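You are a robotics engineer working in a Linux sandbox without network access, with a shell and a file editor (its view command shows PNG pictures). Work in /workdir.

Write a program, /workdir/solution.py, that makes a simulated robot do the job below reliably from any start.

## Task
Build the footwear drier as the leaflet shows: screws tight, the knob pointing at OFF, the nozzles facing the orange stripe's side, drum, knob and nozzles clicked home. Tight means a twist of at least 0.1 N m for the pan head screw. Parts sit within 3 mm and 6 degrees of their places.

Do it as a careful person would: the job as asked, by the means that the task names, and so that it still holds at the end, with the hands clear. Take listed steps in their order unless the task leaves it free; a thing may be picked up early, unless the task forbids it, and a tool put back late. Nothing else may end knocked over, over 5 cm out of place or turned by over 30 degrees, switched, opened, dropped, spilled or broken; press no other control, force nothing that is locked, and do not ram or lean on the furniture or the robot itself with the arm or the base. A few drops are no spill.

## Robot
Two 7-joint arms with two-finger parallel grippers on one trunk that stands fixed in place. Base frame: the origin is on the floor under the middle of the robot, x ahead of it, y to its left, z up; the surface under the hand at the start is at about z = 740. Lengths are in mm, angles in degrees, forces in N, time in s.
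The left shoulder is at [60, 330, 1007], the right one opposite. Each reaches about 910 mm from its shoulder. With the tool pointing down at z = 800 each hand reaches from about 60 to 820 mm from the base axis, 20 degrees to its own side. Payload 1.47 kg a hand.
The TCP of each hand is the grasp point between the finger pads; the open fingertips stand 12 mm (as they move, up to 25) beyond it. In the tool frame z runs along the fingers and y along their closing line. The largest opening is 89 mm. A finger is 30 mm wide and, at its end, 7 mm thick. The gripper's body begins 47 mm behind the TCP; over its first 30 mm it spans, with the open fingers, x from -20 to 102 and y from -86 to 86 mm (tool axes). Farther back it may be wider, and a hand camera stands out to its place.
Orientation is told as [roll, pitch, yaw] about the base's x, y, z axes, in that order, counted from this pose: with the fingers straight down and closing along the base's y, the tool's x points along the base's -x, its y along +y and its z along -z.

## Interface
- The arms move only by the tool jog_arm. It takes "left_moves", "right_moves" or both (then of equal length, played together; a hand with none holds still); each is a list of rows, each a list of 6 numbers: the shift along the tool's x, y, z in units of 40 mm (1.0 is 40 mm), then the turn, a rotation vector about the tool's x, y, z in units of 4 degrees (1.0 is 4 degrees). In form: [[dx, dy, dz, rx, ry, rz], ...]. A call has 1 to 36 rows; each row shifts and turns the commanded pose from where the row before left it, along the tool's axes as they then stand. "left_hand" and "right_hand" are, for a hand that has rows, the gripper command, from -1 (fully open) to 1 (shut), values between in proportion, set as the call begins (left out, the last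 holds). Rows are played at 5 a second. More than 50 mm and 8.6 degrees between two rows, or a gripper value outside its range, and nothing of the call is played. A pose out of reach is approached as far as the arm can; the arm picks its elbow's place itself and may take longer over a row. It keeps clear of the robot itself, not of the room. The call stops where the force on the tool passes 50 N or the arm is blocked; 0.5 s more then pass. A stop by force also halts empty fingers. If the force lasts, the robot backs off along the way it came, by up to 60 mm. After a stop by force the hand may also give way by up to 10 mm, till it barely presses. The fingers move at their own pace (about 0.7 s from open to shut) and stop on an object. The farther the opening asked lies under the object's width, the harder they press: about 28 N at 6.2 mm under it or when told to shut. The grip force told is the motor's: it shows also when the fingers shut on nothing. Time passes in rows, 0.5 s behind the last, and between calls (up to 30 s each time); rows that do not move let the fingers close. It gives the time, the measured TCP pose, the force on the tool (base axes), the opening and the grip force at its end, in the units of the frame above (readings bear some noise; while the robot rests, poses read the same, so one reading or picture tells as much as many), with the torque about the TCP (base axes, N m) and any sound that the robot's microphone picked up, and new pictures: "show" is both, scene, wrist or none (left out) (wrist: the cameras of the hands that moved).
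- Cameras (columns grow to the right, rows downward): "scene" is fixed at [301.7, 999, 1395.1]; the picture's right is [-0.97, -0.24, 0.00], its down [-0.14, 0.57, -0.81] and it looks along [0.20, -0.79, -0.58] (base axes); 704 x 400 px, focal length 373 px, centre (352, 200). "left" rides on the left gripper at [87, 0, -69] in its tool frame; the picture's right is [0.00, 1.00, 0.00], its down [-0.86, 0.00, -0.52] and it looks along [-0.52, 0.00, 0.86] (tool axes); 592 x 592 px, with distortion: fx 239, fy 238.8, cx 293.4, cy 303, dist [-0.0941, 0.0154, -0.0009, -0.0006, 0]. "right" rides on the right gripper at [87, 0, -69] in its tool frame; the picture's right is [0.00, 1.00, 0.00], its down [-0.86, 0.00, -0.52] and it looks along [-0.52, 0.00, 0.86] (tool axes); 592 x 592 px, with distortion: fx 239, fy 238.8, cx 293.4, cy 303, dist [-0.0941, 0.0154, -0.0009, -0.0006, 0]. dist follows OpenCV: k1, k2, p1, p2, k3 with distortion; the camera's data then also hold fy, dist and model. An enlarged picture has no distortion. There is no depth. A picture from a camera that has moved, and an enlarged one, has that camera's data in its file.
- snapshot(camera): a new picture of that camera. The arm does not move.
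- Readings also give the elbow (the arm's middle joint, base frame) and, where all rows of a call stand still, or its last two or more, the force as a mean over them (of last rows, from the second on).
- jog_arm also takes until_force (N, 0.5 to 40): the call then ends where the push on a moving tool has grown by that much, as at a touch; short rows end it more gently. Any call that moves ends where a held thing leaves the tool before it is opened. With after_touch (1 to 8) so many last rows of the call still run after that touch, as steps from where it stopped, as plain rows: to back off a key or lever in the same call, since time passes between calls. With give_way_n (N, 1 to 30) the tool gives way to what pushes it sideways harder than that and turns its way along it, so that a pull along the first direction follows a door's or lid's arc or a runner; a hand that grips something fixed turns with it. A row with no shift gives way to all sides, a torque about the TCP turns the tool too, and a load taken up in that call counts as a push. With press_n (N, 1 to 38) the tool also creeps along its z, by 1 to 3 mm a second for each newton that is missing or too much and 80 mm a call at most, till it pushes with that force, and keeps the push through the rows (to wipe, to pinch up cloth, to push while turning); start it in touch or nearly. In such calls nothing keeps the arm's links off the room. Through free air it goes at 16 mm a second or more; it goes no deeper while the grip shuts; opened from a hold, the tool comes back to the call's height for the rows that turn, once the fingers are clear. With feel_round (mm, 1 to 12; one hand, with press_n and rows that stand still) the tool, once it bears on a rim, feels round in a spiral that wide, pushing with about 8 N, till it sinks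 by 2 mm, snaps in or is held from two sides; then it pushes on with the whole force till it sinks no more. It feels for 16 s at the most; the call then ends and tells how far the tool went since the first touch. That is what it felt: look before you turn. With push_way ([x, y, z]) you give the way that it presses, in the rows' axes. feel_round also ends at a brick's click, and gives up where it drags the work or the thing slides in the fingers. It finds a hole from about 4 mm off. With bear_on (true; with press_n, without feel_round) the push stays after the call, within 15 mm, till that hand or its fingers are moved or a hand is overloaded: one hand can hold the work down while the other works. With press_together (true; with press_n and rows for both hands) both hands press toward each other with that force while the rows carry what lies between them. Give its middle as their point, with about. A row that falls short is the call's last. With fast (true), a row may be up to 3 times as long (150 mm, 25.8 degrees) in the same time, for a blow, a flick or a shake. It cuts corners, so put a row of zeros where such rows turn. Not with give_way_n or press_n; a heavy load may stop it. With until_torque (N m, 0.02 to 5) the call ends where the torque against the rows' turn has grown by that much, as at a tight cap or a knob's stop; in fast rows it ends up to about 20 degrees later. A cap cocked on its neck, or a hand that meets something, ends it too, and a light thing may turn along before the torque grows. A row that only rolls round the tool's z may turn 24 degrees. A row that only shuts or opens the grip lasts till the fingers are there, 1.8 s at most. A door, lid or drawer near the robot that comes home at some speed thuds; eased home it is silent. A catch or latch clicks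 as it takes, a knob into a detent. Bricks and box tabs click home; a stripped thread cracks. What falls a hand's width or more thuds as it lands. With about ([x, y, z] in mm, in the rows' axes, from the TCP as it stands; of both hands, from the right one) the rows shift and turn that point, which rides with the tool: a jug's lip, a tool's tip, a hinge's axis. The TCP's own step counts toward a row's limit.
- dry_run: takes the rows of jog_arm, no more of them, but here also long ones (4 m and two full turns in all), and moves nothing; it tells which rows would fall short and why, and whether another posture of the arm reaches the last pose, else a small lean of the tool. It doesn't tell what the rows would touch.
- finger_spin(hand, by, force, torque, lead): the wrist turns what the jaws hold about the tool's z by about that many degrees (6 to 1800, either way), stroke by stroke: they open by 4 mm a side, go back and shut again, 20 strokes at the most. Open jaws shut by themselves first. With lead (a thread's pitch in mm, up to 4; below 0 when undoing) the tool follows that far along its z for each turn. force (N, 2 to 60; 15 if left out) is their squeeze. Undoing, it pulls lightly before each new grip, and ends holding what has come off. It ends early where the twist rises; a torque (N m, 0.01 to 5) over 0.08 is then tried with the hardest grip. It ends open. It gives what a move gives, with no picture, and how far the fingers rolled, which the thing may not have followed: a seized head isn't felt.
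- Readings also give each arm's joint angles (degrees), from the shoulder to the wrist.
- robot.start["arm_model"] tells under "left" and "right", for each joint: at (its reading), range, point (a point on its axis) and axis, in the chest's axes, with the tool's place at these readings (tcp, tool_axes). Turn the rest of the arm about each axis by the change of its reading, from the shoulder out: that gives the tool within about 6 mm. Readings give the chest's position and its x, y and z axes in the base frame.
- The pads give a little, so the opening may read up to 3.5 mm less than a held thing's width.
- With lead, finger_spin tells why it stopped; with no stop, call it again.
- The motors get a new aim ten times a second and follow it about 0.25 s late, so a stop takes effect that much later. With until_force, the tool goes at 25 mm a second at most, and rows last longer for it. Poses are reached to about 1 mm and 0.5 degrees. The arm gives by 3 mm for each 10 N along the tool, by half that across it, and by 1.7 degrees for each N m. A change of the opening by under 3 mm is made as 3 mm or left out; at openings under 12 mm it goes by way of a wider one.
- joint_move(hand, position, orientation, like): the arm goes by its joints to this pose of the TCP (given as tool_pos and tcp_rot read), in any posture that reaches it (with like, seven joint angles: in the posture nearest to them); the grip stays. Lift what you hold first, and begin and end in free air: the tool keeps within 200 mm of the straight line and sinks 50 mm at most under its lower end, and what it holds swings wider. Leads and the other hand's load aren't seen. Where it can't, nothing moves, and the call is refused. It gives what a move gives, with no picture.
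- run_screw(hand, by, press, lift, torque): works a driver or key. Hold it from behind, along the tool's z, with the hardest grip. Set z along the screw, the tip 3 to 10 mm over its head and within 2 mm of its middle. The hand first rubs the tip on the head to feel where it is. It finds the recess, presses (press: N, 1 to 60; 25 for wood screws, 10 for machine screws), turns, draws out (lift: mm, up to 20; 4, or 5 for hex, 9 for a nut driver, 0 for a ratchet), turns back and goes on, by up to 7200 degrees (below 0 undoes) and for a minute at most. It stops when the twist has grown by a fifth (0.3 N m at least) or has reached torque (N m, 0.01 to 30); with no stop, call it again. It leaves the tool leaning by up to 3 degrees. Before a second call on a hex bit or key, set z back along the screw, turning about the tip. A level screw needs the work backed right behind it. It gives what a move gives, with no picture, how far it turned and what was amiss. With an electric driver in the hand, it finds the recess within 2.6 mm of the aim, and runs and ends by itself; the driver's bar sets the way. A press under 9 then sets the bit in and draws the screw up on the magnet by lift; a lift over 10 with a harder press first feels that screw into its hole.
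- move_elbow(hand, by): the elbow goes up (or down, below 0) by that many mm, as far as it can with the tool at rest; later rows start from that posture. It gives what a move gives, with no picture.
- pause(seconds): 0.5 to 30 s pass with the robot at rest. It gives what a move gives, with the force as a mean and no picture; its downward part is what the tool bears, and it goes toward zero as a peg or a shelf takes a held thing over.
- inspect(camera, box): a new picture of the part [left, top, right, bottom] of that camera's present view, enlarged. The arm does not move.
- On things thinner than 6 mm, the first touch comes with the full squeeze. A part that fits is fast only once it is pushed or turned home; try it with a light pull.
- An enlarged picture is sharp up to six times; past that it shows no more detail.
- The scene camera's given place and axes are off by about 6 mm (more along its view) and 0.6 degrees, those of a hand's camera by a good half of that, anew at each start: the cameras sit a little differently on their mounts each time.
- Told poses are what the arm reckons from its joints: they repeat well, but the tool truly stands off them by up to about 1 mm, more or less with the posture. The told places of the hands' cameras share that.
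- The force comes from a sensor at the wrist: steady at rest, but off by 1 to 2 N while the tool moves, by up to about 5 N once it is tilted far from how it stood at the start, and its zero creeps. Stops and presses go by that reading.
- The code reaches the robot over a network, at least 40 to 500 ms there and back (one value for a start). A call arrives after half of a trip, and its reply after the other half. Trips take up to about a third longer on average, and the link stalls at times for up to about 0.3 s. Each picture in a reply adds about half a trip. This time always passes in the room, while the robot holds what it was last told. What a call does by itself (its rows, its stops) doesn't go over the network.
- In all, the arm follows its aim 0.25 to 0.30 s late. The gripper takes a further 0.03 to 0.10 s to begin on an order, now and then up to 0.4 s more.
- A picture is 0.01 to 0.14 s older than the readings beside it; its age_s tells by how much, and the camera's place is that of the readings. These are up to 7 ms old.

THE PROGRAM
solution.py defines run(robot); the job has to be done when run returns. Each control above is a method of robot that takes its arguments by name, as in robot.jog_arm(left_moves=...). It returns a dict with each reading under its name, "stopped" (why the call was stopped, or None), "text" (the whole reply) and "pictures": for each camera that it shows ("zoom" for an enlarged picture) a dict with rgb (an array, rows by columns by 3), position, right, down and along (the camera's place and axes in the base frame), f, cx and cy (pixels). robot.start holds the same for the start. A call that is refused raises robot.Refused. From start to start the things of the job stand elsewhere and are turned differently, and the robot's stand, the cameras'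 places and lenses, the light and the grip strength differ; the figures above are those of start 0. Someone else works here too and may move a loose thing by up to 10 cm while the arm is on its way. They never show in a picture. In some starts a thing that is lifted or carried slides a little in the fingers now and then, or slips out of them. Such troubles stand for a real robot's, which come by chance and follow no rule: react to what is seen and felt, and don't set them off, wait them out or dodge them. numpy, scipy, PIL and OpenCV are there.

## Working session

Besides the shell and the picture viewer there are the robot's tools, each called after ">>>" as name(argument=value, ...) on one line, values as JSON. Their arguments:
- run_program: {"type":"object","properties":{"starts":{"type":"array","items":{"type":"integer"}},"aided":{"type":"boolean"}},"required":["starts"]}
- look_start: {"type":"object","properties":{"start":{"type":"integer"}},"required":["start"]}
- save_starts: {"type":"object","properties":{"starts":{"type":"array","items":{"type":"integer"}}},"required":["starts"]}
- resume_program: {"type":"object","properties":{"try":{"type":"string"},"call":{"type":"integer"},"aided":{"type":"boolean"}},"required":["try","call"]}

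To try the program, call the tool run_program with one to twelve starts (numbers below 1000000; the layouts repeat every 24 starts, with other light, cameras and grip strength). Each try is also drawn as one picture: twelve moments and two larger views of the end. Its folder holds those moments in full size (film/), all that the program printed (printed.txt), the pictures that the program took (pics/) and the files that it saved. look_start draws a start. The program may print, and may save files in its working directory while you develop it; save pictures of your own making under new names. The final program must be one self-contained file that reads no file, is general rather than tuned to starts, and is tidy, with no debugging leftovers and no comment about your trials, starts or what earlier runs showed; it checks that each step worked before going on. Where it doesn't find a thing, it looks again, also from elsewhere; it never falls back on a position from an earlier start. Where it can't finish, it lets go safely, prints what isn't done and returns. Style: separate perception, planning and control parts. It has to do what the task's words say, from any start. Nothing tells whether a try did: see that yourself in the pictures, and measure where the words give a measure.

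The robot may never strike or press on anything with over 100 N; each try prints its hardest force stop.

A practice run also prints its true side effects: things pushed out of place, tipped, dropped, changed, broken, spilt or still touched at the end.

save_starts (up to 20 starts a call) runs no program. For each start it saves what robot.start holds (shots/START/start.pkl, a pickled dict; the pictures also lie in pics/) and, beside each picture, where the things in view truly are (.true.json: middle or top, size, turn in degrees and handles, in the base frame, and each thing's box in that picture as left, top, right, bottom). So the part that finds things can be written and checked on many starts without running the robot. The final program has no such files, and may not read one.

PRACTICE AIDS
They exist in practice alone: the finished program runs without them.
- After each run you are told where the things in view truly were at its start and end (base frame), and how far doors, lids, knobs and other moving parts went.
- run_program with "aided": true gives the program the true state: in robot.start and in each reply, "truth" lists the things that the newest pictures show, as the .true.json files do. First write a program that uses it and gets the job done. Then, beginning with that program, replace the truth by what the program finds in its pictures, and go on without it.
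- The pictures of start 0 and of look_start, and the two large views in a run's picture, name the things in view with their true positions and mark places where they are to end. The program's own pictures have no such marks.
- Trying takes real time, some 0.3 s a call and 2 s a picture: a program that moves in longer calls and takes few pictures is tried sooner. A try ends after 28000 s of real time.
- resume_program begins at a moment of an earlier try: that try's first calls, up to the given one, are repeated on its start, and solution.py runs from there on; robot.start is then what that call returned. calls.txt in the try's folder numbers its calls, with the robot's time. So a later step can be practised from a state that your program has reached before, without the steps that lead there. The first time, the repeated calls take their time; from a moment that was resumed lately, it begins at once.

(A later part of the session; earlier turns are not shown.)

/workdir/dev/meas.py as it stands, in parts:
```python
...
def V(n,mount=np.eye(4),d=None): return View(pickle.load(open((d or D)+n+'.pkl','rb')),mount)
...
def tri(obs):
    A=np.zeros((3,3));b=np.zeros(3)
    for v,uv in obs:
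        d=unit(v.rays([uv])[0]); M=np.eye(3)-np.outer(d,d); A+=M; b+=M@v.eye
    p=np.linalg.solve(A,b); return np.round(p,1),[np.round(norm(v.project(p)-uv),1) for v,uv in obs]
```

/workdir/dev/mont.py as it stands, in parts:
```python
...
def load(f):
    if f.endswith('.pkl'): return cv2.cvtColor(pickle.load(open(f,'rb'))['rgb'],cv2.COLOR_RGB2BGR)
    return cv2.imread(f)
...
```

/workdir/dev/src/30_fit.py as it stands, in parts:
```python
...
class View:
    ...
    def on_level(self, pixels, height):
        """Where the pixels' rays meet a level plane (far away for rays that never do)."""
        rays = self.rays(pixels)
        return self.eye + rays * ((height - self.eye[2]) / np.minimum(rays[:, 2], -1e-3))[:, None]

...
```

```bash
cd /workdir && cat dev/src/30_fit.py && cat dev/base.py && cat dev/meas.py && cat dev/mont.py
```

```text
# ======================================================================================================
# PERCEPTION
# ======================================================================================================

class View:
    """A picture with its camera. The mount is the camera's offset from its told pose; screens hide things."""

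    def __init__(self, picture, mount=np.eye(4), screens=()):
        self.rgb = np.ascontiguousarray(picture["rgb"], np.uint8)
        left, _, right = np.linalg.svd(np.c_[picture["right"], picture["down"], picture["along"]])
        self.told = frame(left @ right, picture["position"])
        self.pose = self.told @ mount
        self.focal = np.array([picture["f"], picture.get("fy", picture["f"])], float)
        self.middle = np.array([picture["cx"], picture["cy"]], float)
        self.lens = np.array(picture.get("dist", np.zeros(5)), float)
        self.size = np.array(self.rgb.shape[1::-1])
        self.screens = list(screens)
        self.labels = None

    @property
    def eye(self):
        return self.pose[:3, 3]

    def depth(self, points):
        return (points - self.eye) @ self.pose[:3, 2]

    def project(self, points):
        local = (points - self.eye) @ self.pose[:3, :3]
        flat = local[..., :2] / np.maximum(local[..., 2:], 1e-3)
        if self.lens.any():
            flat = np.clip(flat, -4, 4)
            k1, k2, p1, p2, k3 = self.lens
            x, y = flat[..., 0], flat[..., 1]
            r2 = x * x + y * y
            radial = 1 + r2 * (k1 + r2 * (k2 + r2 * k3))
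            flat = np.stack([x * radial + 2 * p1 * x * y + p2 * (r2 + 2 * x * x),
                             y * radial + p1 * (r2 + 2 * y * y) + 2 * p2 * x * y], -1)
        return flat * self.focal + self.middle

    def rays(self, pixels):
        flat = (np.asarray(pixels, float).reshape(-1, 1, 2) - self.middle) / self.focal
        flat = cv2.undistortPoints(flat, np.eye(3), self.lens).reshape(-1, 2)
        return np.c_[flat, np.ones(len(flat))] @ self.pose[:3, :3].T

    def on_level(self, pixels, height):
        """Where the pixels' rays meet a level plane (far away for rays that never do)."""
        rays = self.rays(pixels)
        return self.eye + rays * ((height - self.eye[2]) / np.minimum(rays[:, 2], -1e-3))[:, None]

    def frames(self, points, border=3):
        pixels = self.project(points)
        return ((pixels > border) & (pixels < self.size - 1 - border)).all(-1) & (self.depth(points) > 20)

    def sees(self, points, bodies=()):
        """Which points lie in the picture and are hidden neither by the bodies nor by the hands."""
        seen = self.frames(points)
        for body in (*self.screens, *bodies):
            if seen.any():
                seen[seen] = ~body.hides(self.eye, points[seen])
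        return seen


class EdgeProbe:
    """The picture's contrast across each visible edge point of a body, within reach (mm) of that point."""

    SAMPLES = 20
    MOST_POINTS = 900

    def __init__(self, body, view, others, reach):
        points, directions = body.shape.outline(carry(inv(body.pose), view.eye))
        seen = np.flatnonzero(view.frames(carry(body.pose, points)))
        seen = seen[::1 + len(seen) // (2 * self.MOST_POINTS)]
        seen = seen[view.sees(carry(body.pose, points[seen]), [body, *others])]
        world, ways = carry(body.pose, points[seen]), directions[seen] @ body.pose[:3, :3].T
        scale = view.focal[0] / np.maximum(view.depth(world), 1)
        along = view.project(world + 0.1 * ways) - view.project(world)
        usable = norm(along, axis=1) > 0.03 * scale
        self.view, self.points, self.scale = view, points[seen][usable], scale[usable]
        self.pixels, along = view.project(world[usable]), unit(along[usable])
        self.across = along[:, ::-1] * (1, -1)
        self.step = np.maximum(0.7, reach * self.scale / self.SAMPLES)
        self.contrast = self._contrast(along) if len(self.points) else np.zeros((0, 2 * self.SAMPLES + 1))
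        c = self.contrast
        self.peaks = np.zeros_like(c)
        self.peaks[:, 1:-1] = ((c[:, 1:-1] > c[:, :-2]) & (c[:, 1:-1] >= c[:, 2:])) * c[:, 1:-1] ** 2 / (
            c[:, 1:-1] ** 2 + 6.0 ** 2)
        ticks = np.arange(-self.SAMPLES, self.SAMPLES + 1.0) + np.zeros_like(c)
        ticks[:, 1:-1] += np.clip((c[:, :-2] - c[:, 2:]) / np.minimum(
            2 * (c[:, :-2] - 2 * c[:, 1:-1] + c[:, 2:]), -1e-6), -0.5, 0.5)
        self.places = ticks * (self.step / self.scale)[:, None]

    def _contrast(self, along):
        image = cv2.GaussianBlur(self.view.rgb.astype(np.float32), (0, 0), max(0.6, 0.5 * np.median(self.step)))
        ticks = np.arange(-self.SAMPLES - 1, self.SAMPLES + 2)
        line = self.pixels[:, None] + (self.step[:, None] * ticks)[..., None] * self.across[:, None]
        colours = 0
        for side in (-1.5, 0, 1.5):
            at = (line + side * along[:, None]).astype(np.float32)
            colours = colours + cv2.remap(image, at[..., 0], at[..., 1], cv2.INTER_LINEAR,
                                          borderMode=cv2.BORDER_REPLICATE) / 3
        return norm(colours[:, 2:] - colours[:, :-2], axis=2) / np.sqrt(np.maximum(self.step, 1))[:, None]

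    def offsets(self, pose):
        """How far (mm) each point has moved across its edge when the body stands at this pose."""
        moved = self.view.project(carry(pose, self.points)) - self.pixels
        return (moved * self.across).sum(1) / self.scale

    def slopes(self, pose, pivot):
        """The change of the offsets with a twist of the body about the pivot."""
        world = carry(pose, self.points)
        here = self.view.project(world)
        slope = np.stack([((self.view.project(world + 0.1 * axis) - here) * self.across).sum(1)
                          for axis in np.eye(3)], 1) * 10 / self.scale[:, None]
        return np.c_[slope, np.radians(np.cross(world - pivot, slope))]

    def match(self, pose, width):
        """For each point the distance to the likeliest edge, and the trust in that edge."""
        misses = self.places - self.offsets(pose)[:, None]
        width = np.maximum(width, 0.9 / self.scale)[:, None]
        trust = self.peaks * np.exp(-0.5 * (misses / width) ** 2)
        best = np.arange(len(trust)), trust.argmax(1)
        return misses[best], trust[best]


def fit(body, views, leeway, others=(), reach=4.0, axes=np.eye(3)):
    """Moves the body so that its edges lie on those in the pictures.

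    The leeway tells how far it may be off in shift and turn, along the given axes through its centre.
    Returns the new pose and the share of the visible edges that the pictures bear out.
    """
    pivot, basis = body.centre, np.kron(np.eye(2), axes) * np.asarray(leeway, float)
    state, pose = np.zeros(6), body.pose
    for span, widths in ((reach, np.geomspace(reach / 2, 0.7, 5)), (2.0, (0.6, 0.45, 0.35, 0.3))):
        probes = [EdgeProbe(Body(body.shape, pose), view, others, span) for view in views]
        probes = [probe for probe in probes if len(probe.points)]
        if sum(len(probe.points) for probe in probes) < 12:
            return body.pose, 0.0
        slopes = np.vstack([probe.slopes(pose, pivot + basis[:3] @ state) for probe in probes]) @ basis
        for width in np.repeat(widths, 2):
            misses, trust = np.hstack([probe.match(pose, width) for probe in probes])
            weighted = slopes.T * trust / (2 * width) ** 2
            state += np.linalg.solve(weighted @ slopes + np.eye(6), weighted @ misses - state)
            pose = about(pivot, pose_of(basis @ state)) @ body.pose
    return pose, float(np.hstack([probe.match(pose, 0.35)[1] for probe in probes]).mean())


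def fit_mount(body, views, mount, others=(), reach=5.0):
    """Fits a body that stands on the table and the camera's mount together. Returns both, and the support."""
    leeway = np.array([20, 20, 1.0, 1e-3, 1e-3, 10, 4, 4, 4, 0.4, 0.4, 0.4])
    state, pose, pivot = np.r_[np.zeros(6), twist_of(mount)] / leeway, body.pose, body.centre
    for span, widths in ((reach, np.geomspace(reach / 2, 1, 4)), (3.0, (1, 0.7, 0.5)), (2.0, (0.5, 0.4, 0.3))):
        probes = [EdgeProbe(Body(body.shape, pose), view, others, span) for view in views]
        probes = [probe for probe in probes if len(probe.points)]
        slopes = np.vstack([np.c_[probe.slopes(pose, pivot), -probe.slopes(pose, probe.view.eye)
                                  @ np.kron(np.eye(2), probe.view.pose[:3, :3])] for probe in probes]) * leeway
        for width in np.repeat(widths, 3):
            misses, trust = np.hstack([probe.match(pose, width) for probe in probes])
            weighted = slopes.T * trust / (8 * width) ** 2
            state += np.linalg.solve(weighted @ slopes + np.eye(12), weighted @ misses - state)
            pose, mount = about(pivot, pose_of((state * leeway)[:6])) @ body.pose, pose_of((state * leeway)[6:])
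            for view in views:
                view.pose = view.told @ mount
    return pose, mount, float(np.hstack([probe.match(pose, 0.4)[1] for probe in probes]).mean())


import numpy as np, cv2, pickle, time
from scipy.spatial.transform import Rotation as Rot
R0=np.diag([-1.,1,-1])
def rpy2R(r): return Rot.from_euler('xyz',r,degrees=True).as_matrix()@R0
def R2rpy(R): return Rot.from_matrix(R@R0).as_euler('xyz',degrees=True)
class Rb:
    def __init__(s,robot):
        s.r=robot; s.last=robot.start; s.n=0
    def pose(s,h):
        return np.array(s.last[h+'_tool_pos'],float), rpy2R(s.last[h+'_tcp_rot'])
    def rows(s,p0,Ra,p1,Rb_,step=45,astep=8):
        rv=Rot.from_matrix(Ra.T@Rb_).as_rotvec()
        n=int(max(1,np.ceil(np.linalg.norm(p1-p0)/step),np.ceil(np.degrees(np.linalg.norm(rv))/astep)))
        out=[];R=Ra.copy()
        for i in range(n):
            d=R.T@(p1-p0)/n
            out.append(list(d/40)+list(np.degrees(rv)/n/4))
            R=R@Rot.from_rotvec(rv/n).as_matrix()
        return out
    def go(s,h,p,rpy,grip=None,**kw):
        p0,Ra=s.pose(h)
        Rt=rpy2R(rpy) if np.ndim(rpy)==1 else rpy
        rows=s.rows(p0,Ra,np.array(p,float),Rt,kw.pop('step',45))
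        while rows:
            a={h+'_moves':rows[:36]}; rows=rows[36:]
            if grip is not None: a[h+'_hand']=grip
            s.last=s.r.jog_arm(**a,**kw)
        log(h,'go',np.round(p,1),'->',s.last[h+'_tool_pos'],s.last[h+'_tcp_rot'],s.last['stopped'],s.last[h+'_wrist_force'],s.last[h+'_opening'])
        return s.last
    def save(s,name,pic):
        pickle.dump(pic,open(name+'.pkl','wb'))
    def snap(s,cam,name=None):
        r=s.r.snapshot(camera=cam)
        if name: s.save(name,r['pictures'][cam])
        return r
    def zoom(s,cam,box,name=None):
        r=s.r.inspect(camera=cam,box=[int(b) for b in box])
        if name: s.save(name,r['pictures']['zoom'])
        return r
CAM_P=np.array([87.,0,-69])
def proj(pic,P):
    P=np.atleast_2d(P)-np.array(pic['position'])
    z=P@np.array(pic['along']); x=P@np.array(pic['right'])/z; y=P@np.array(pic['down'])/z
    if 'dist' in pic:
        k1,k2,p1,p2,k3=pic['dist']; r2=x*x+y*y; g=1+k1*r2+k2*r2*r2+k3*r2**3
        x,y=x*g+2*p1*x*y+p2*(r2+2*x*x), y*g+p1*(r2+2*y*y)+2*p2*x*y
    return np.c_[pic['f']*x+pic['cx'],pic.get('fy',pic['f'])*y+pic['cy']]
def look(b,h,P,size,name,pic=None):
    pic=pic or b.r.snapshot(camera=h)['pictures'][h]
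    u,v=proj(pic,P)[0]; d=(np.array(P)-pic['position'])@pic['along']
    w=size/2*pic['f']/d
    b.zoom(h,[max(0,u-w),max(0,v-w),min(591,u+w),min(591,v+w)],name)
    return pic
def T_(R=np.eye(3),p=(0,0,0)):
    T=np.eye(4);T[:3,:3]=R;T[:3,3]=p;return T
def skew(a): return np.array([[0,-a[2],a[1]],[a[2],0,-a[0]],[-a[1],a[0],0.]])
class Kin:
    def __init__(s,start,h):
        m=start['arm_model'][h]; c=np.array(start['chest position'])
        s.at=np.radians(m['at']); s.rng=np.radians(m['range']); s.pt=np.array(m['point'])+c
        s.ax=np.array(m['axis']); s.ax/=np.linalg.norm(s.ax,axis=1)[:,None]
        s.K=[skew(a) for a in s.ax]; s.tcp=np.array(m['tcp'])+c; s.R=np.array(m['tool_axes']).T
    def fk(s,q):
        q=np.atleast_2d(q); n=len(q); R=np.tile(np.eye(3),(n,1,1)); t=np.zeros((n,3)); P=[];A=[]
        for j in range(7):
            p=R@s.pt[j]+t; P.append(p); A.append(R@s.ax[j])
            d=(q[:,j]-s.at[j])[:,None,None]
            R=R@(np.eye(3)+np.sin(d)*s.K[j]+(1-np.cos(d))*(s.K[j]@s.K[j])); t=p-R@s.pt[j]
        return R@s.tcp+t,R@s.R,np.stack(P,1),np.stack(A,1)
    def ik(s,p,R,n=40,seed=0):
        g=np.random.default_rng(seed)
        q=g.uniform(-1,1,(n,7))*[1.5,.8,1,.8,1.5,1,3]+[0,0,0,1.6,0,1.2,0]
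        lo,hi=s.rng[:,0]+.12,s.rng[:,1]-.12
        for it in range(80):
            pp,RR,P,A=s.fk(q)
            e=np.c_[(p-pp)/300,Rot.from_matrix(R@RR.transpose(0,2,1)).as_rotvec()]
            J=np.concatenate([np.cross(A,pp[:,None]-P)/300,A],2).transpose(0,2,1)
            Ji=J.transpose(0,2,1)@np.linalg.inv(J@J.transpose(0,2,1)+1e-3*np.eye(6))
            z=-(q-[0,0,0,1.6,0,1.2,0])*[.05,.05,.3,0,.05,0,.03]*(it<60)
            dq=(Ji@e[...,None])[...,0]+z-(Ji@(J@z[...,None]))[...,0]
            q=np.clip(q+dq/np.maximum(1,np.abs(dq).max(1)/.4)[:,None],lo,hi)
        ok=np.abs(e).max(1)<2e-3
        if not ok.any(): return None
        c=-P[:,3,2]/100+np.abs(q[:,2])+.3*np.abs(q[:,4])+.2*np.abs(q[:,6])+1e3*~ok
        return np.degrees(q[np.argmin(c)])
def jm(b,h,p,R):
    R=rpy2R(R) if np.ndim(R)==1 else R
    q=Kin(b.r.start,h).ik(np.array(p,float),R)
    if q is None: print('no ik',h,p); return False
    t0=b.last['time_s']
    try: b.last=b.r.joint_move(hand=h,position=[float(x) for x in p],orientation=[float(x) for x in R2rpy(R)],like=[float(x) for x in q])
    except b.r.Refused as e: print('refused',e); return False
    log(h,'jm',np.round(p),np.round(q),'->',b.last[h+'_tool_pos'],b.last[h+'_tcp_rot'],b.last[h+'_joint angles'],b.last['stopped'],round(b.last['time_s']-t0,1))
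    return True
def log(*a):
    with open('log.txt','a') as f: print(*a,file=f)
def lookat(cam,tgt,yaw):
    """tool pose with camera at cam, seeing tgt 25 deg off axis toward tool z"""
    cam=np.array(cam,float); d=np.array(tgt)-cam; d/=np.linalg.norm(d)
    z=d; x=np.array([-np.cos(np.radians(yaw)),-np.sin(np.radians(yaw)),0.]); 
    if abs(z[2])<.5: x=np.array([0,0,1.])
    y=np.cross(z,x); y/=np.linalg.norm(y); x=np.cross(y,z)
    R=np.c_[x,y,z]@Rot.from_euler('y',15,degrees=True).as_matrix()
    return cam-R@CAM_P,R
def lookat2(tgt,dist,az,el,yaw):
    """camera at spherical position about tgt; tool x (camera side) toward azimuth yaw; target 12 deg to the tool-z side of optical axis"""
    a,e=np.radians([az,el]); d=-np.array([np.cos(a)*np.cos(e),np.sin(a)*np.cos(e),np.sin(e)])
    cam=np.array(tgt)-dist*d
    x=np.array([np.cos(np.radians(yaw)),np.sin(np.radians(yaw)),0.]) if yaw is not None else np.array([0,0,1.])
    y=np.cross(d,x); y/=np.linalg.norm(y); x=np.cross(y,d)
    R=np.c_[x,y,d]@Rot.from_euler('y',8,degrees=True).as_matrix()
    return cam-R@CAM_P,R
def shot(b,h,items,tag):
    b.last=b.r.pause(seconds=0.6)
    pic=b.r.snapshot(camera=h)['pictures'][h]
    b.save('full_'+tag,pic)
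    for name,P,size in items:
        try: look(b,h,P,size,f'{name}_{tag}',pic)
        except Exception as e: log(name,e)
import sys,pickle,glob,time
for f in ('10_geometry','30_fit'): exec(open(f'/workdir/dev/src/{f}.py').read())
sys.path.insert(0,'/workdir/dev')
from mont import mont
D='/workdir/runs/009_start0/'
def V(n,mount=np.eye(4),d=None): return View(pickle.load(open((d or D)+n+'.pkl','rb')),mount)
def draw(view,bodies,others=(),scale=1,gamma=1):
    im=cv2.cvtColor(view.rgb,cv2.COLOR_RGB2BGR); im=(255*(im/255.)**gamma).astype(np.uint8); im=cv2.resize(im,None,fx=scale,fy=scale,interpolation=cv2.INTER_CUBIC)
    for b in bodies:
        p,_=b.shape.outline(carry(inv(b.pose),view.eye)); p=carry(b.pose,p); p=p[view.sees(p,[*bodies,*others])]
        for u,v in (view.project(p)+.5)*scale-.5: cv2.circle(im,(int(u*16),int(v*16)),10,(0,0,255) if im[int(v),int(u),2]<1.3*im[int(v),int(u),0] else (255,0,0),-1,cv2.LINE_AA,4)
    return im
def energy(shape,pose,views,others=(),w=.3):
    t=[EdgeProbe(Body(shape,pose),v,others,1.5).match(pose,w)[1] for v in views]
    t=np.hstack(t); return (t-.25).sum()
def tune(build,P,names,pose,views,leeway,steps=(-1,-.5,-.25,.25,.5,1),others=(),rounds=1,w=.3):
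    for r in range(rounds):
        for k in names:
            best=(energy(build(P),pose,views,others,w),P[k])
            for s in steps:
                Q=dict(P); Q[k]=P[k]+s
                best=max(best,(energy(build(Q),pose,views,others,w),Q[k]))
            P[k]=round(best[1],2)
        pose,s=fit(Body(build(P),pose),views,leeway,others,reach=2)
        print({k:P[k] for k in names},np.round(twist_of(pose),2),round(s,3),flush=True)
    return P,pose
import rect as _r
def rectv(view,o,ex,ey,xr,yr,res=3,grid=10,gamma=1):
    old=_r.proj; _r.proj=lambda pic,P:view.project(P)
    im=_r.rect({'rgb':view.rgb},o,ex,ey,xr,yr,res,grid,gamma); _r.proj=old; return im
hcat,vcat=_r.hcat,_r.vcat
def tri(obs):
    A=np.zeros((3,3));b=np.zeros(3)
    for v,uv in obs:
        d=unit(v.rays([uv])[0]); M=np.eye(3)-np.outer(d,d); A+=M; b+=M@v.eye
    p=np.linalg.solve(A,b); return np.round(p,1),[np.round(norm(v.project(p)-uv),1) for v,uv in obs]
import sys,pickle,cv2,numpy as np
def load(f):
    if f.endswith('.pkl'): return cv2.cvtColor(pickle.load(open(f,'rb'))['rgb'],cv2.COLOR_RGB2BGR)
    return cv2.imread(f)
def mont(out,fs,cols=3,size=592):
    ims=[]
    for f in fs:
        im=load(f) if isinstance(f,str) else f
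        s=size/max(im.shape[:2]); im=cv2.resize(im,None,fx=s,fy=s,interpolation=cv2.INTER_AREA)
        c=np.zeros((size,size,3),np.uint8); c[:im.shape[0],:im.shape[1]]=im[:size,:size]
        if isinstance(f,str): cv2.putText(c,f.split('/')[-1][:-4],(4,16),0,0.5,(0,255,255),1)
        ims.append(c)
    cols=min(cols,len(ims))
    while len(ims)%cols: ims.append(np.zeros_like(ims[0]))
    cv2.imwrite(out,np.vstack([np.hstack(ims[i:i+cols]) for i in range(0,len(ims),cols)]))
if __name__=='__main__':
    mont(sys.argv[1],sys.argv[4:],int(sys.argv[2]),int(sys.argv[3]))
```

View /workdir/start0/pics/000_scene.png

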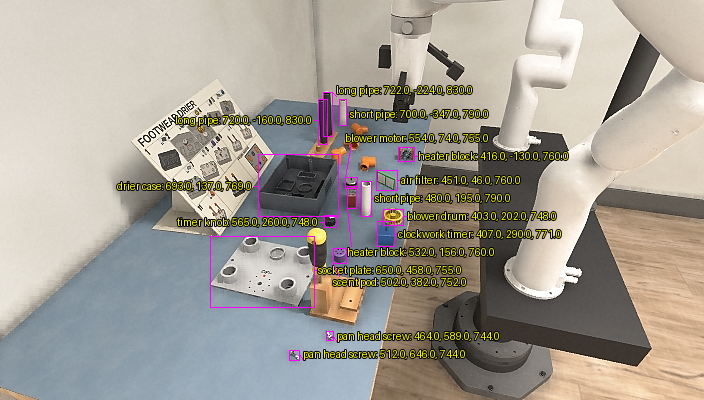

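```bash
cd /workdir && ls runs runs/009_start0 | head -150; ls shots/0 shots/0/pics; cat shots/0/pics/*scene.true.json | head -c 5000; cat dev/rect.py
```

```text
runs:
003_start0
004_start0
005_start0
006_start0
006_start1
006_start2
006_start3
008_start0
009_start0

runs/009_start0:
calls.txt
case_c0.pkl
case_c1.pkl
case_c2.pkl
case_c3.pkl
case_c4.pkl
case_r0.pkl
case_r1.pkl
case_r2.pkl
casez_c0.pkl
casez_c1.pkl
casez_c2.pkl
casez_c3.pkl
casez_c4.pkl
dial_p0.pkl
dial_p1.pkl
dial_p2.pkl
dial_p3.pkl
dial_p4.pkl
dial_p5.pkl
dial_p6.pkl
drum_s0.pkl
drum_s2.pkl
film
film.png
filter_s0.pkl
filter_s2.pkl
full_c0.pkl
full_c1.pkl
full_c2.pkl
full_c3.pkl
full_c4.pkl
full_n0.pkl
full_n1.pkl
full_n2.pkl
full_p0.pkl
full_p1.pkl
full_p2.pkl
full_p3.pkl
full_p4.pkl
full_p5.pkl
full_p6.pkl
full_r0.pkl
full_r1.pkl
full_r2.pkl
full_s0.pkl
full_s2.pkl
full_t0.pkl
full_t1.pkl
full_t2.pkl
heater_s0.pkl
heater_s2.pkl
knob_s0.pkl
knob_s2.pkl
log.txt
motor_s0.pkl
motor_s2.pkl
nozA_n0.pkl
nozA_n1.pkl
nozA_n2.pkl
nozB_n0.pkl
nozB_n1.pkl
nozB_n2.pkl
nozC_n0.pkl
nozC_n1.pkl
nozC_n2.pkl
pics
plate_p0.pkl
plate_p1.pkl
plate_p2.pkl
plate_p3.pkl
plate_p4.pkl
plate_p5.pkl
plate_p6.pkl
pod_s0.pkl
pod_s2.pkl
printed.txt
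rack_n0.pkl
rack_n1.pkl
rack_n2.pkl
screw_t0.pkl
screw_t1.pkl
screw_t2.pkl
solution.py
spipe_s0.pkl
spipe_s2.pkl
stand_s0.pkl
stand_s2.pkl
stand_t0.pkl
stand_t1.pkl
stand_t2.pkl
standz_t0.pkl
standz_t1.pkl
standz_t2.pkl
timer_s0.pkl
timer_s2.pkl
shots/0:
pics
start.pkl

shots/0/pics:
000_left.json
000_left.png
000_left.true.json
000_right.json
000_right.png
000_right.true.json
000_scene.json
000_scene.png
000_scene.true.json
{"time_s": 0.0, "things": [{"name": "drier case", "centre": [693.0, 137.0, 769.0], "size": [220.0, 170.0, 59.0], "yaw": 93.0, "tilt": 0, "foot_top_z": [740.0, 799.0], "box": [258, 154, 338, 216]}, {"name": "blower motor", "centre": [554.0, 74.0, 755.0], "size": [36.0, 36.0, 31.0], "yaw": -84.0, "tilt": 0, "foot_top_z": [740.0, 771.0], "box": [345, 177, 357, 188]}, {"name": "clockwork timer", "centre": [407.0, 290.0, 771.0], "size": [40.0, 40.0, 63.0], "yaw": 99.0, "tilt": 0, "foot_top_z": [740.0, 803.0], "box": [377, 221, 394, 246]}, {"name": "air filter", "centre": [451.0, 46.0, 760.0], "size": [70.0, 8.0, 41.0], "yaw": -29.0, "tilt": 0, "foot_top_z": [740.0, 781.0], "box": [376, 170, 397, 190]}, {"name": "heater block", "centre": [532.0, 156.0, 760.0], "size": [22.0, 50.0, 40.0], "yaw": 17.0, "tilt": 0, "foot_top_z": [740.0, 780.0], "box": [347, 186, 356, 208]}, {"name": "heater block", "centre": [416.0, -130.0, 760.0], "size": [22.0, 50.0, 40.0], "yaw": -77.0, "tilt": 0, "foot_top_z": [740.0, 780.0], "box": [398, 147, 414, 161]}, {"name": "socket plate", "centre": [650.0, 458.0, 755.0], "size": [211.0, 161.0, 30.0], "yaw": 179.0, "tilt": 0, "foot_top_z": [740.0, 770.0], "box": [210, 236, 314, 307]}, {"name": "scent pod", "centre": [502.0, 382.0, 752.0], "size": [30.0, 30.0, 24.0], "yaw": -112.0, "tilt": 0, "foot_top_z": [740.0, 764.0], "box": [333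, 248, 346, 263]}, {"name": "long pipe", "centre": [722.0, -224.0, 830.0], "size": [26.0, 26.0, 160.0], "yaw": -88.0, "tilt": 0, "foot_top_z": [750.0, 910.0], "box": [323, 92, 332, 136]}, {"name": "long pipe", "centre": [720.0, -160.0, 830.0], "size": [26.0, 26.0, 160.0], "yaw": -88.0, "tilt": 0, "foot_top_z": [750.0, 910.0], "box": [318, 99, 327, 144]}, {"name": "short pipe", "centre": [700.0, -347.0, 790.0], "size": [26.0, 26.0, 100.0], "yaw": 9.0, "tilt": 0, "foot_top_z": [740.0, 840.0], "box": [339, 99, 346, 125]}, {"name": "short pipe", "centre": [480.0, 195.0, 790.0], "size": [26.0, 26.0, 100.0], "yaw": 31.0, "tilt": 0, "foot_top_z": [740.0, 840.0], "box": [361, 181, 371, 216]}, {"name": "blower drum", "centre": [403.0, 202.0, 748.0], "size": [52.0, 52.0, 17.0], "yaw": -160.0, "tilt": 0, "foot_top_z": [740.0, 757.0], "box": [383, 209, 403, 225]}, {"name": "pan head screw", "centre": [512.0, 646.0, 744.0], "size": [11.0, 11.0, 20.0], "yaw": 103.0, "tilt": 79, "foot_top_z": [736.0, 752.0], "box": [289, 350, 299, 360]}, {"name": "pan head screw", "centre": [464.0, 589.0, 744.0], "size": [11.0, 11.0, 20.0], "yaw": -103.0, "tilt": 79, "foot_top_z": [736.0, 752.0], "box": [326, 331, 333, 340]}, {"name": "timer knob", "centre": [565.0, 260.0, 748.0], "size": [32.0, 32.0, 17.0], "yaw": 122.0, "tilt": 0, "foot_top_z": [740.0, 757.0], "box": [324, 215, 336, 227]}]}import sys; sys.path.insert(0,'/workdir/dev')
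from base import *
def L(f): return pickle.load(open(f,'rb'))
def rect(pic,o,ex,ey,xr,yr,res=3,grid=10,gamma=1):
    xs=np.arange(xr[0],xr[1],1/res); ys=np.arange(yr[0],yr[1],1/res)
    X,Y=np.meshgrid(xs,ys)
    P=np.array(o,float)+X.reshape(-1,1)*np.array(ex)+Y.reshape(-1,1)*np.array(ey)
    uv=proj(pic,P).astype(np.float32).reshape(X.shape+(2,))
    im=cv2.remap(cv2.cvtColor(pic['rgb'],cv2.COLOR_RGB2BGR),uv[...,0],uv[...,1],cv2.INTER_CUBIC)
    im=(255*(im/255.)**gamma).astype(np.uint8)
    if grid:
        ov=im.copy()
        for g in np.arange(np.ceil(xr[0]/grid)*grid,xr[1],grid):
            u=int(round((g-xr[0])*res)); cv2.line(ov,(u,0),(u,im.shape[0]),(0,0,255) if g%(5*grid)==0 else (255,120,0),1)
        for g in np.arange(np.ceil(yr[0]/grid)*grid,yr[1],grid):
            v=int(round((g-yr[0])*res)); cv2.line(ov,(0,v),(im.shape[1],v),(0,0,255) if g%(5*grid)==0 else (255,120,0),1)
        im=cv2.addWeighted(im,.7,ov,.3,0)
        st=grid*int(np.ceil(34/(grid*res)))
        for g in np.arange(np.ceil(xr[0]/st)*st,xr[1],st): cv2.putText(im,f'{g:g}',(int((g-xr[0])*res)-8,11),0,.36,(0,255,255),1)
        for g in np.arange(np.ceil(yr[0]/st)*st,yr[1],st): cv2.putText(im,f'{g:g}',(1,int((g-yr[0])*res)+4),0,.36,(0,255,255),1)
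    return im
def hcat(ims):
    H=max(i.shape[0] for i in ims)
    return np.hstack([np.pad(i,((0,H-i.shape[0]),(0,4),(0,0))) for i in ims])
def vcat(ims):
    W=max(i.shape[1] for i in ims)
    return np.vstack([np.pad(i,((0,4),(0,W-i.shape[1]),(0,0))) for i in ims])
```

```bash
cd /workdir && python3 dev/mont.py /tmp/noz.png 3 440 runs/009_start0/noz[ABC]_n[012].pkl && python3 dev/mont.py /tmp/stand.png 3 440 runs/009_start0/stand_t[012].pkl runs/009_start0/standz_t[012].pkl runs/009_start0/screw_t[012].pkl; ls runs/003_start0 runs/004_start0 runs/005_start0 | head -80; cat solution.py | tail -60
```

```text
runs/003_start0:
calls.txt
film
film.png
pics
printed.txt
solution.py

runs/004_start0:
calls.txt
film
film.png
pics
printed.txt
solution.py

runs/005_start0:
calls.txt
case.pkl
drum.pkl
film
film.png
filter.pkl
heater.pkl
knob.pkl
motor.pkl
noz1.pkl
nozside.pkl
nozzles.pkl
pics
plate.pkl
pod.pkl
printed.txt
screw.pkl
solution.py
stand.pkl
standside.pkl
timer.pkl
        ok=np.abs(e).max(1)<2e-3
        if not ok.any(): return None
        c=-P[:,3,2]/100+np.abs(q[:,2])+.3*np.abs(q[:,4])+.2*np.abs(q[:,6])+1e3*~ok
        return np.degrees(q[np.argmin(c)])
def jm(b,h,p,R):
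    R=rpy2R(R) if np.ndim(R)==1 else R
    q=Kin(b.r.start,h).ik(np.array(p,float),R)
    if q is None: print('no ik',h,p); return False
    t0=b.last['time_s']
    try: b.last=b.r.joint_move(hand=h,position=[float(x) for x in p],orientation=[float(x) for x in R2rpy(R)],like=[float(x) for x in q])
    except b.r.Refused as e: print('refused',e); return False
    log(h,'jm',np.round(p),np.round(q),'->',b.last[h+'_tool_pos'],b.last[h+'_tcp_rot'],b.last[h+'_joint angles'],b.last['stopped'],round(b.last['time_s']-t0,1))
    return True
def log(*a):
    with open('log.txt','a') as f: print(*a,file=f)
def lookat(cam,tgt,yaw):
    """tool pose with camera at cam, seeing tgt 25 deg off axis toward tool z"""
    cam=np.array(cam,float); d=np.array(tgt)-cam; d/=np.linalg.norm(d)
    z=d; x=np.array([-np.cos(np.radians(yaw)),-np.sin(np.radians(yaw)),0.]); 
    if abs(z[2])<.5: x=np.array([0,0,1.])
    y=np.cross(z,x); y/=np.linalg.norm(y); x=np.cross(y,z)
    R=np.c_[x,y,z]@Rot.from_euler('y',15,degrees=True).as_matrix()
    return cam-R@CAM_P,R
def lookat2(tgt,dist,az,el,yaw):
    """camera at spherical position about tgt; tool x (camera side) toward azimuth yaw; target 12 deg to the tool-z side of optical axis"""
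    a,e=np.radians([az,el]); d=-np.array([np.cos(a)*np.cos(e),np.sin(a)*np.cos(e),np.sin(e)])
    cam=np.array(tgt)-dist*d
    x=np.array([np.cos(np.radians(yaw)),np.sin(np.radians(yaw)),0.]) if yaw is not None else np.array([0,0,1.])
    y=np.cross(d,x); y/=np.linalg.norm(y); x=np.cross(y,d)
    R=np.c_[x,y,d]@Rot.from_euler('y',8,degrees=True).as_matrix()
    return cam-R@CAM_P,R
def shot(b,h,items,tag):
    b.last=b.r.pause(seconds=0.6)
    pic=b.r.snapshot(camera=h)['pictures'][h]
    b.save('full_'+tag,pic)
    for name,P,size in items:
        try: look(b,h,P,size,f'{name}_{tag}',pic)
        except Exception as e: log(name,e)
def run(robot):
    b=Rb(robot)
    jm(b,'left',[400,330,1080],[0,0,180])
    jm(b,'right',[350,-330,1080],[0,0,180])
    PL=[650,458,745]; CA=[693,137,770]
    for i,(d,az,el,yaw) in enumerate([(330,180,85,0),(330,180,80,90),(330,180,80,-90),(330,180,75,150),(330,-130,55,50),(400,170,50,0),(260,-90,80,0)]):
        if jm(b,'left',*lookat2(PL,d,az,el,yaw)): shot(b,'left',[('plate',PL,300),('dial',[650,490,744],100)],f'p{i}')
    jm(b,'left',[500,330,1080],[0,0,180])
    for i,(d,az,el,yaw) in enumerate([(270,180,88,0),(280,150,75,90),(280,150,75,-90),(300,180,55,0),(300,110,50,-70)]):
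        if jm(b,'left',*lookat2(CA,d,az,el,yaw)): shot(b,'left',[('case',CA,310),('casez',[693,137,745],170)],f'c{i}')
    jm(b,'left',[500,330,1080],[0,0,180])
    small=[('motor',[554,74,755],60),('knob',[565,260,748],50),('heater',[532,156,760],80),('timer',[407,290,771],85),('drum',[403,202,748],75),('pod',[502,382,752],55),('filter',[451,46,760],90),('spipe',[480,195,790],130),('stand',[460,510,800],260)]
    for i,(t,d,az,el,yaw) in enumerate([([480,200,750],330,180,88,0),([480,200,750],400,185,25,None),([480,200,750],380,120,35,None)]):
        if jm(b,'left',*lookat2(t,d,az,el,yaw)): shot(b,'left',small,f's{i}')
    jm(b,'left',[400,400,1100],[0,0,180])
    for i,(t,d,az,el,yaw) in enumerate([([460,510,800],380,180,88,0),([460,510,840],350,-110,15,None),([460,510,840],330,110,20,None)]):
        if jm(b,'left',*lookat2(t,d,az,el,yaw)): shot(b,'left',[('stand',[460,510,840],280),('standz',[450,510,760],160),('screw',[464,589,744],50)],f't{i}')
        jm(b,'left',[400,400,1130],[0,0,180])
    for i,(d,az,el,yaw) in enumerate([(330,200,60,20),(350,-130,55,-60),(350,-130,60,120)]):
        if jm(b,'right',*lookat2(CA,d,az,el,yaw)): shot(b,'right',[('case',CA,310)],f'r{i}')
    for i,(d,az,el,yaw) in enumerate([(330,180,85,0),(330,190,30,None),(330,-120,40,None)]):
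        if jm(b,'right',*lookat2([630,-120,760],d,az,el,yaw)): shot(b,'right',[('rack',[720,-130,790],300),('nozA',[655,-45,760],80),('nozB',[635,-165,757],80),('nozC',[540,-25,757],80)],f'n{i}')
```

View /tmp/noz.png

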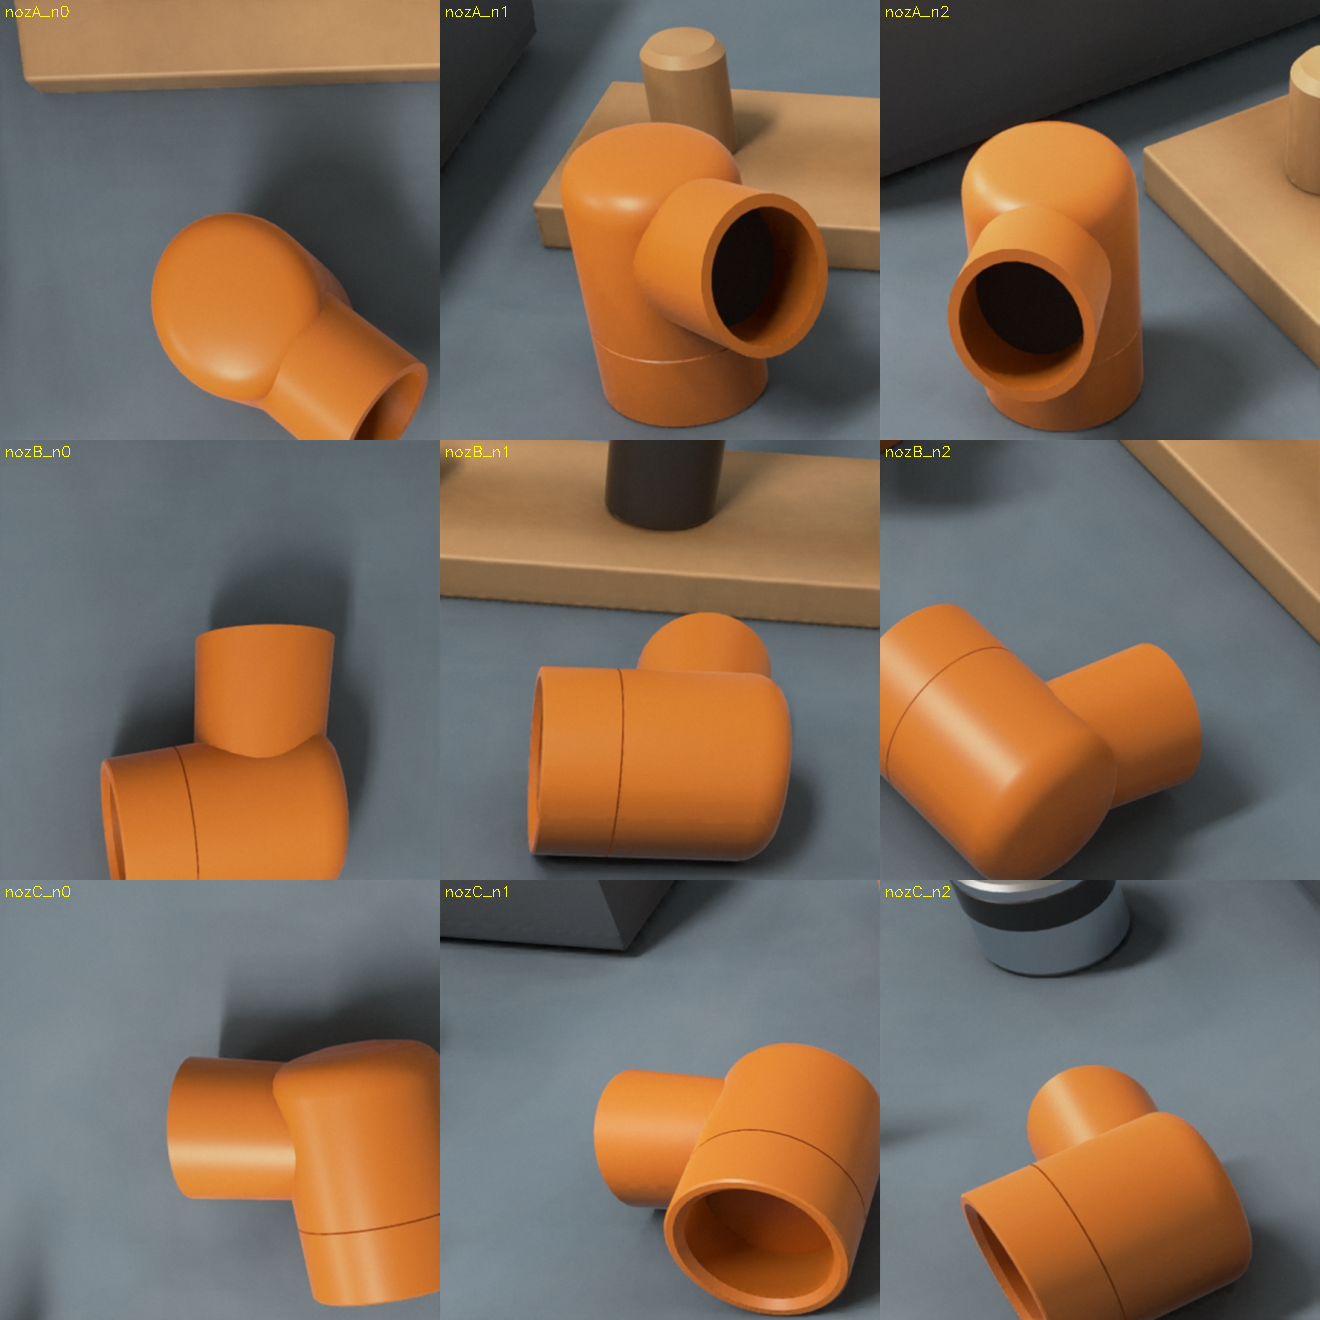

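View /tmp/stand.png

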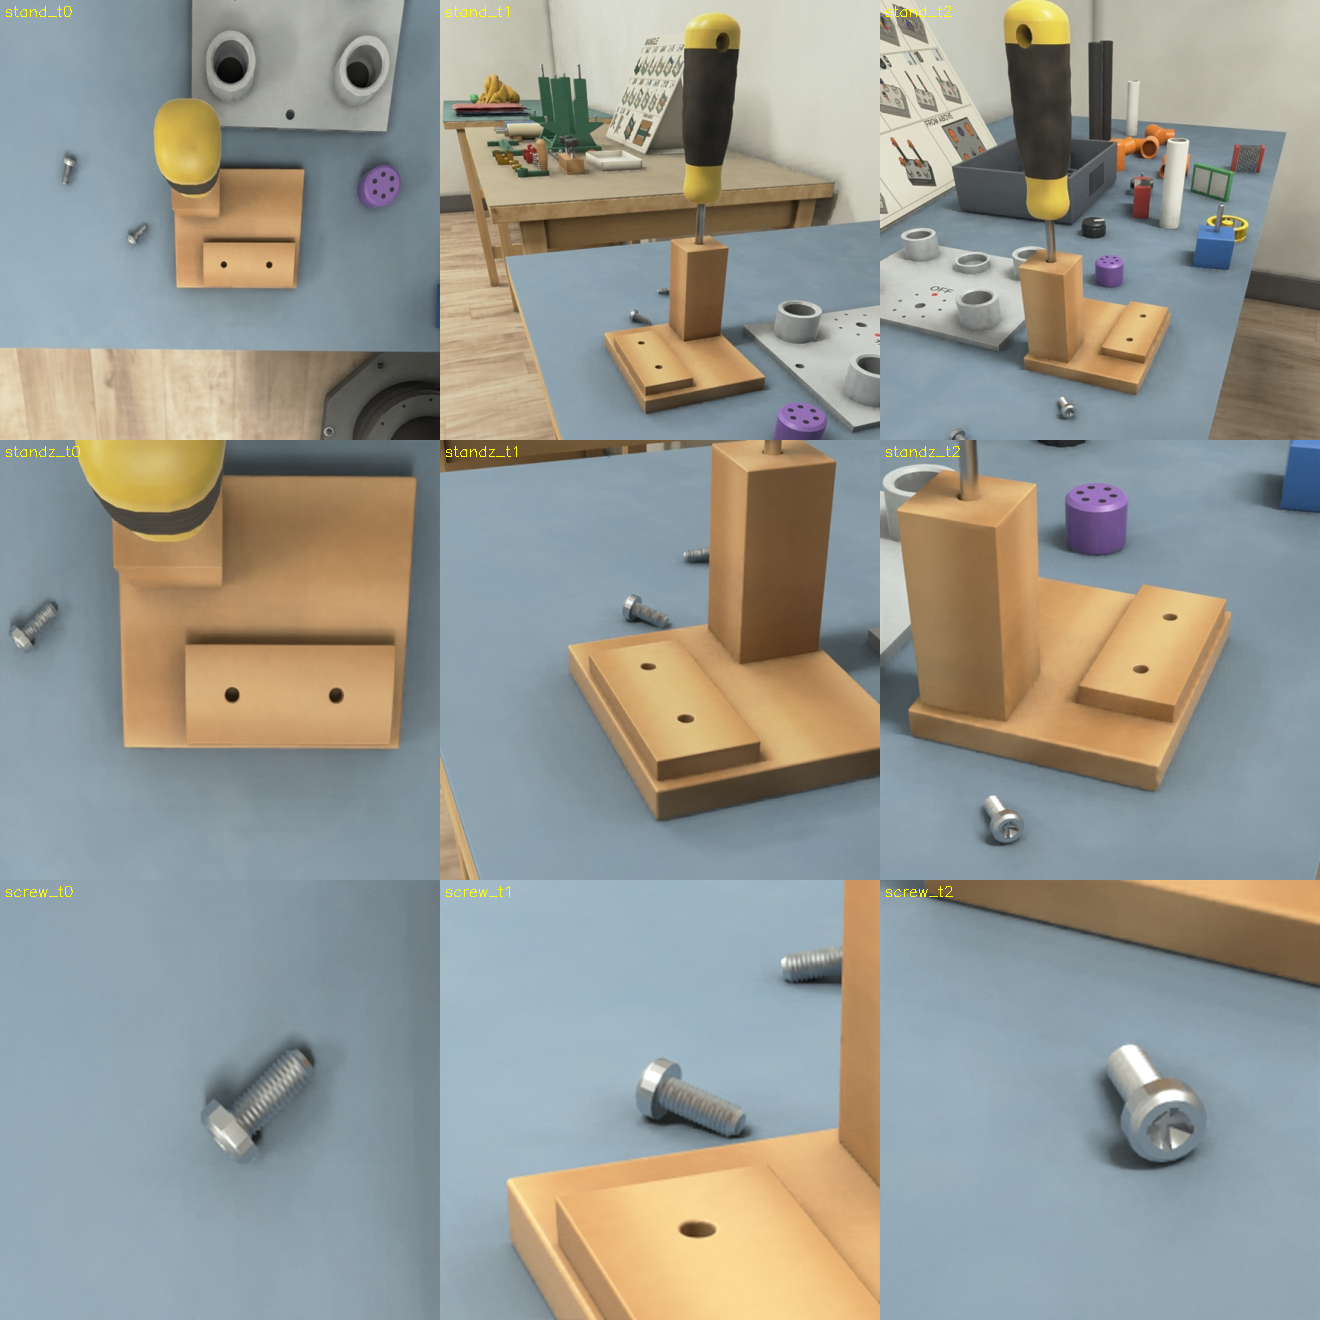

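```bash
cd /workdir && cat > /tmp/m1.py <<'EOF'
exec(open('/workdir/dev/meas.py').read())
mR=np.load('/workdir/dev/mountR.npy'); mL=np.load('/workdir/dev/mountL.npy'); print(mR.shape, mL.shape)
A=[V(f'nozA_n{i}',mR) for i in range(3)]; B=[V(f'nozB_n{i}',mR) for i in range(3)]; C=[V(f'nozC_n{i}',mR) for i in range(3)]
s=592/440
print('A top',tri([(A[0],(232*s,300*s)),(A[1],(212*s,165*s)),(A[2],(172*s,170*s))]))
print('A spout',tri([(A[1],(325*s,275*s)),(A[2],(142*s,325*s)),(A[0],(392*s,410*s))]))
print('A foot',A[1].on_level([(245*s,425*s)],740),A[2].on_level([(183*s,430*s)],740))
print('B mouth',tri([(B[0],(112*s,400*s)),(B[1],(97*s,320*s))]))
print('B top',tri([(B[0],(345*s,365*s)),(B[1],(350*s,325*s)),(B[2],(168*s,375*s))]))
print('B spout',tri([(B[0],(265*s,192*s)),(B[2],(290*s,265*s))]))
print('C mouth',tri([(C[1],(318*s,365*s)),(C[2],(125*s,385*s)),(C[0],(390*s,415*s))]))
print('C spout',tri([(C[1],(175*s,258*s)),(C[0],(178*s,248*s))]))
EOF
python3 /tmp/m1.py
```

```text
(4, 4) (4, 4)
A top (array([642.8, -50.9, 782.7]), [np.float64(0.5), np.float64(0.3), np.float64(0.6)])
A spout (array([622.8, -77.9, 775.1]), [np.float64(9.3), np.float64(6.4), np.float64(13.0)])
A foot [[627.45443272 -54.61047234 740.        ]] [[634.50786834 -64.91031085 740.        ]]
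B mouth (array([ 606.3, -145.8,  757.3]), [np.float64(0.7), np.float64(0.7)])
B top (array([ 611.2, -191.1,  759.4]), [np.float64(15.3), np.float64(8.6), np.float64(16.3)])
B spout (array([ 645.5, -175.2,  755.5]), [np.float64(3.7), np.float64(3.5)])
C mouth (array([508.5, -56.3, 760.2]), [np.float64(6.7), np.float64(8.8), np.float64(9.8)])
C spout (array([537.9, -14.7, 753.9]), [np.float64(8.5), np.float64(8.2)])
```

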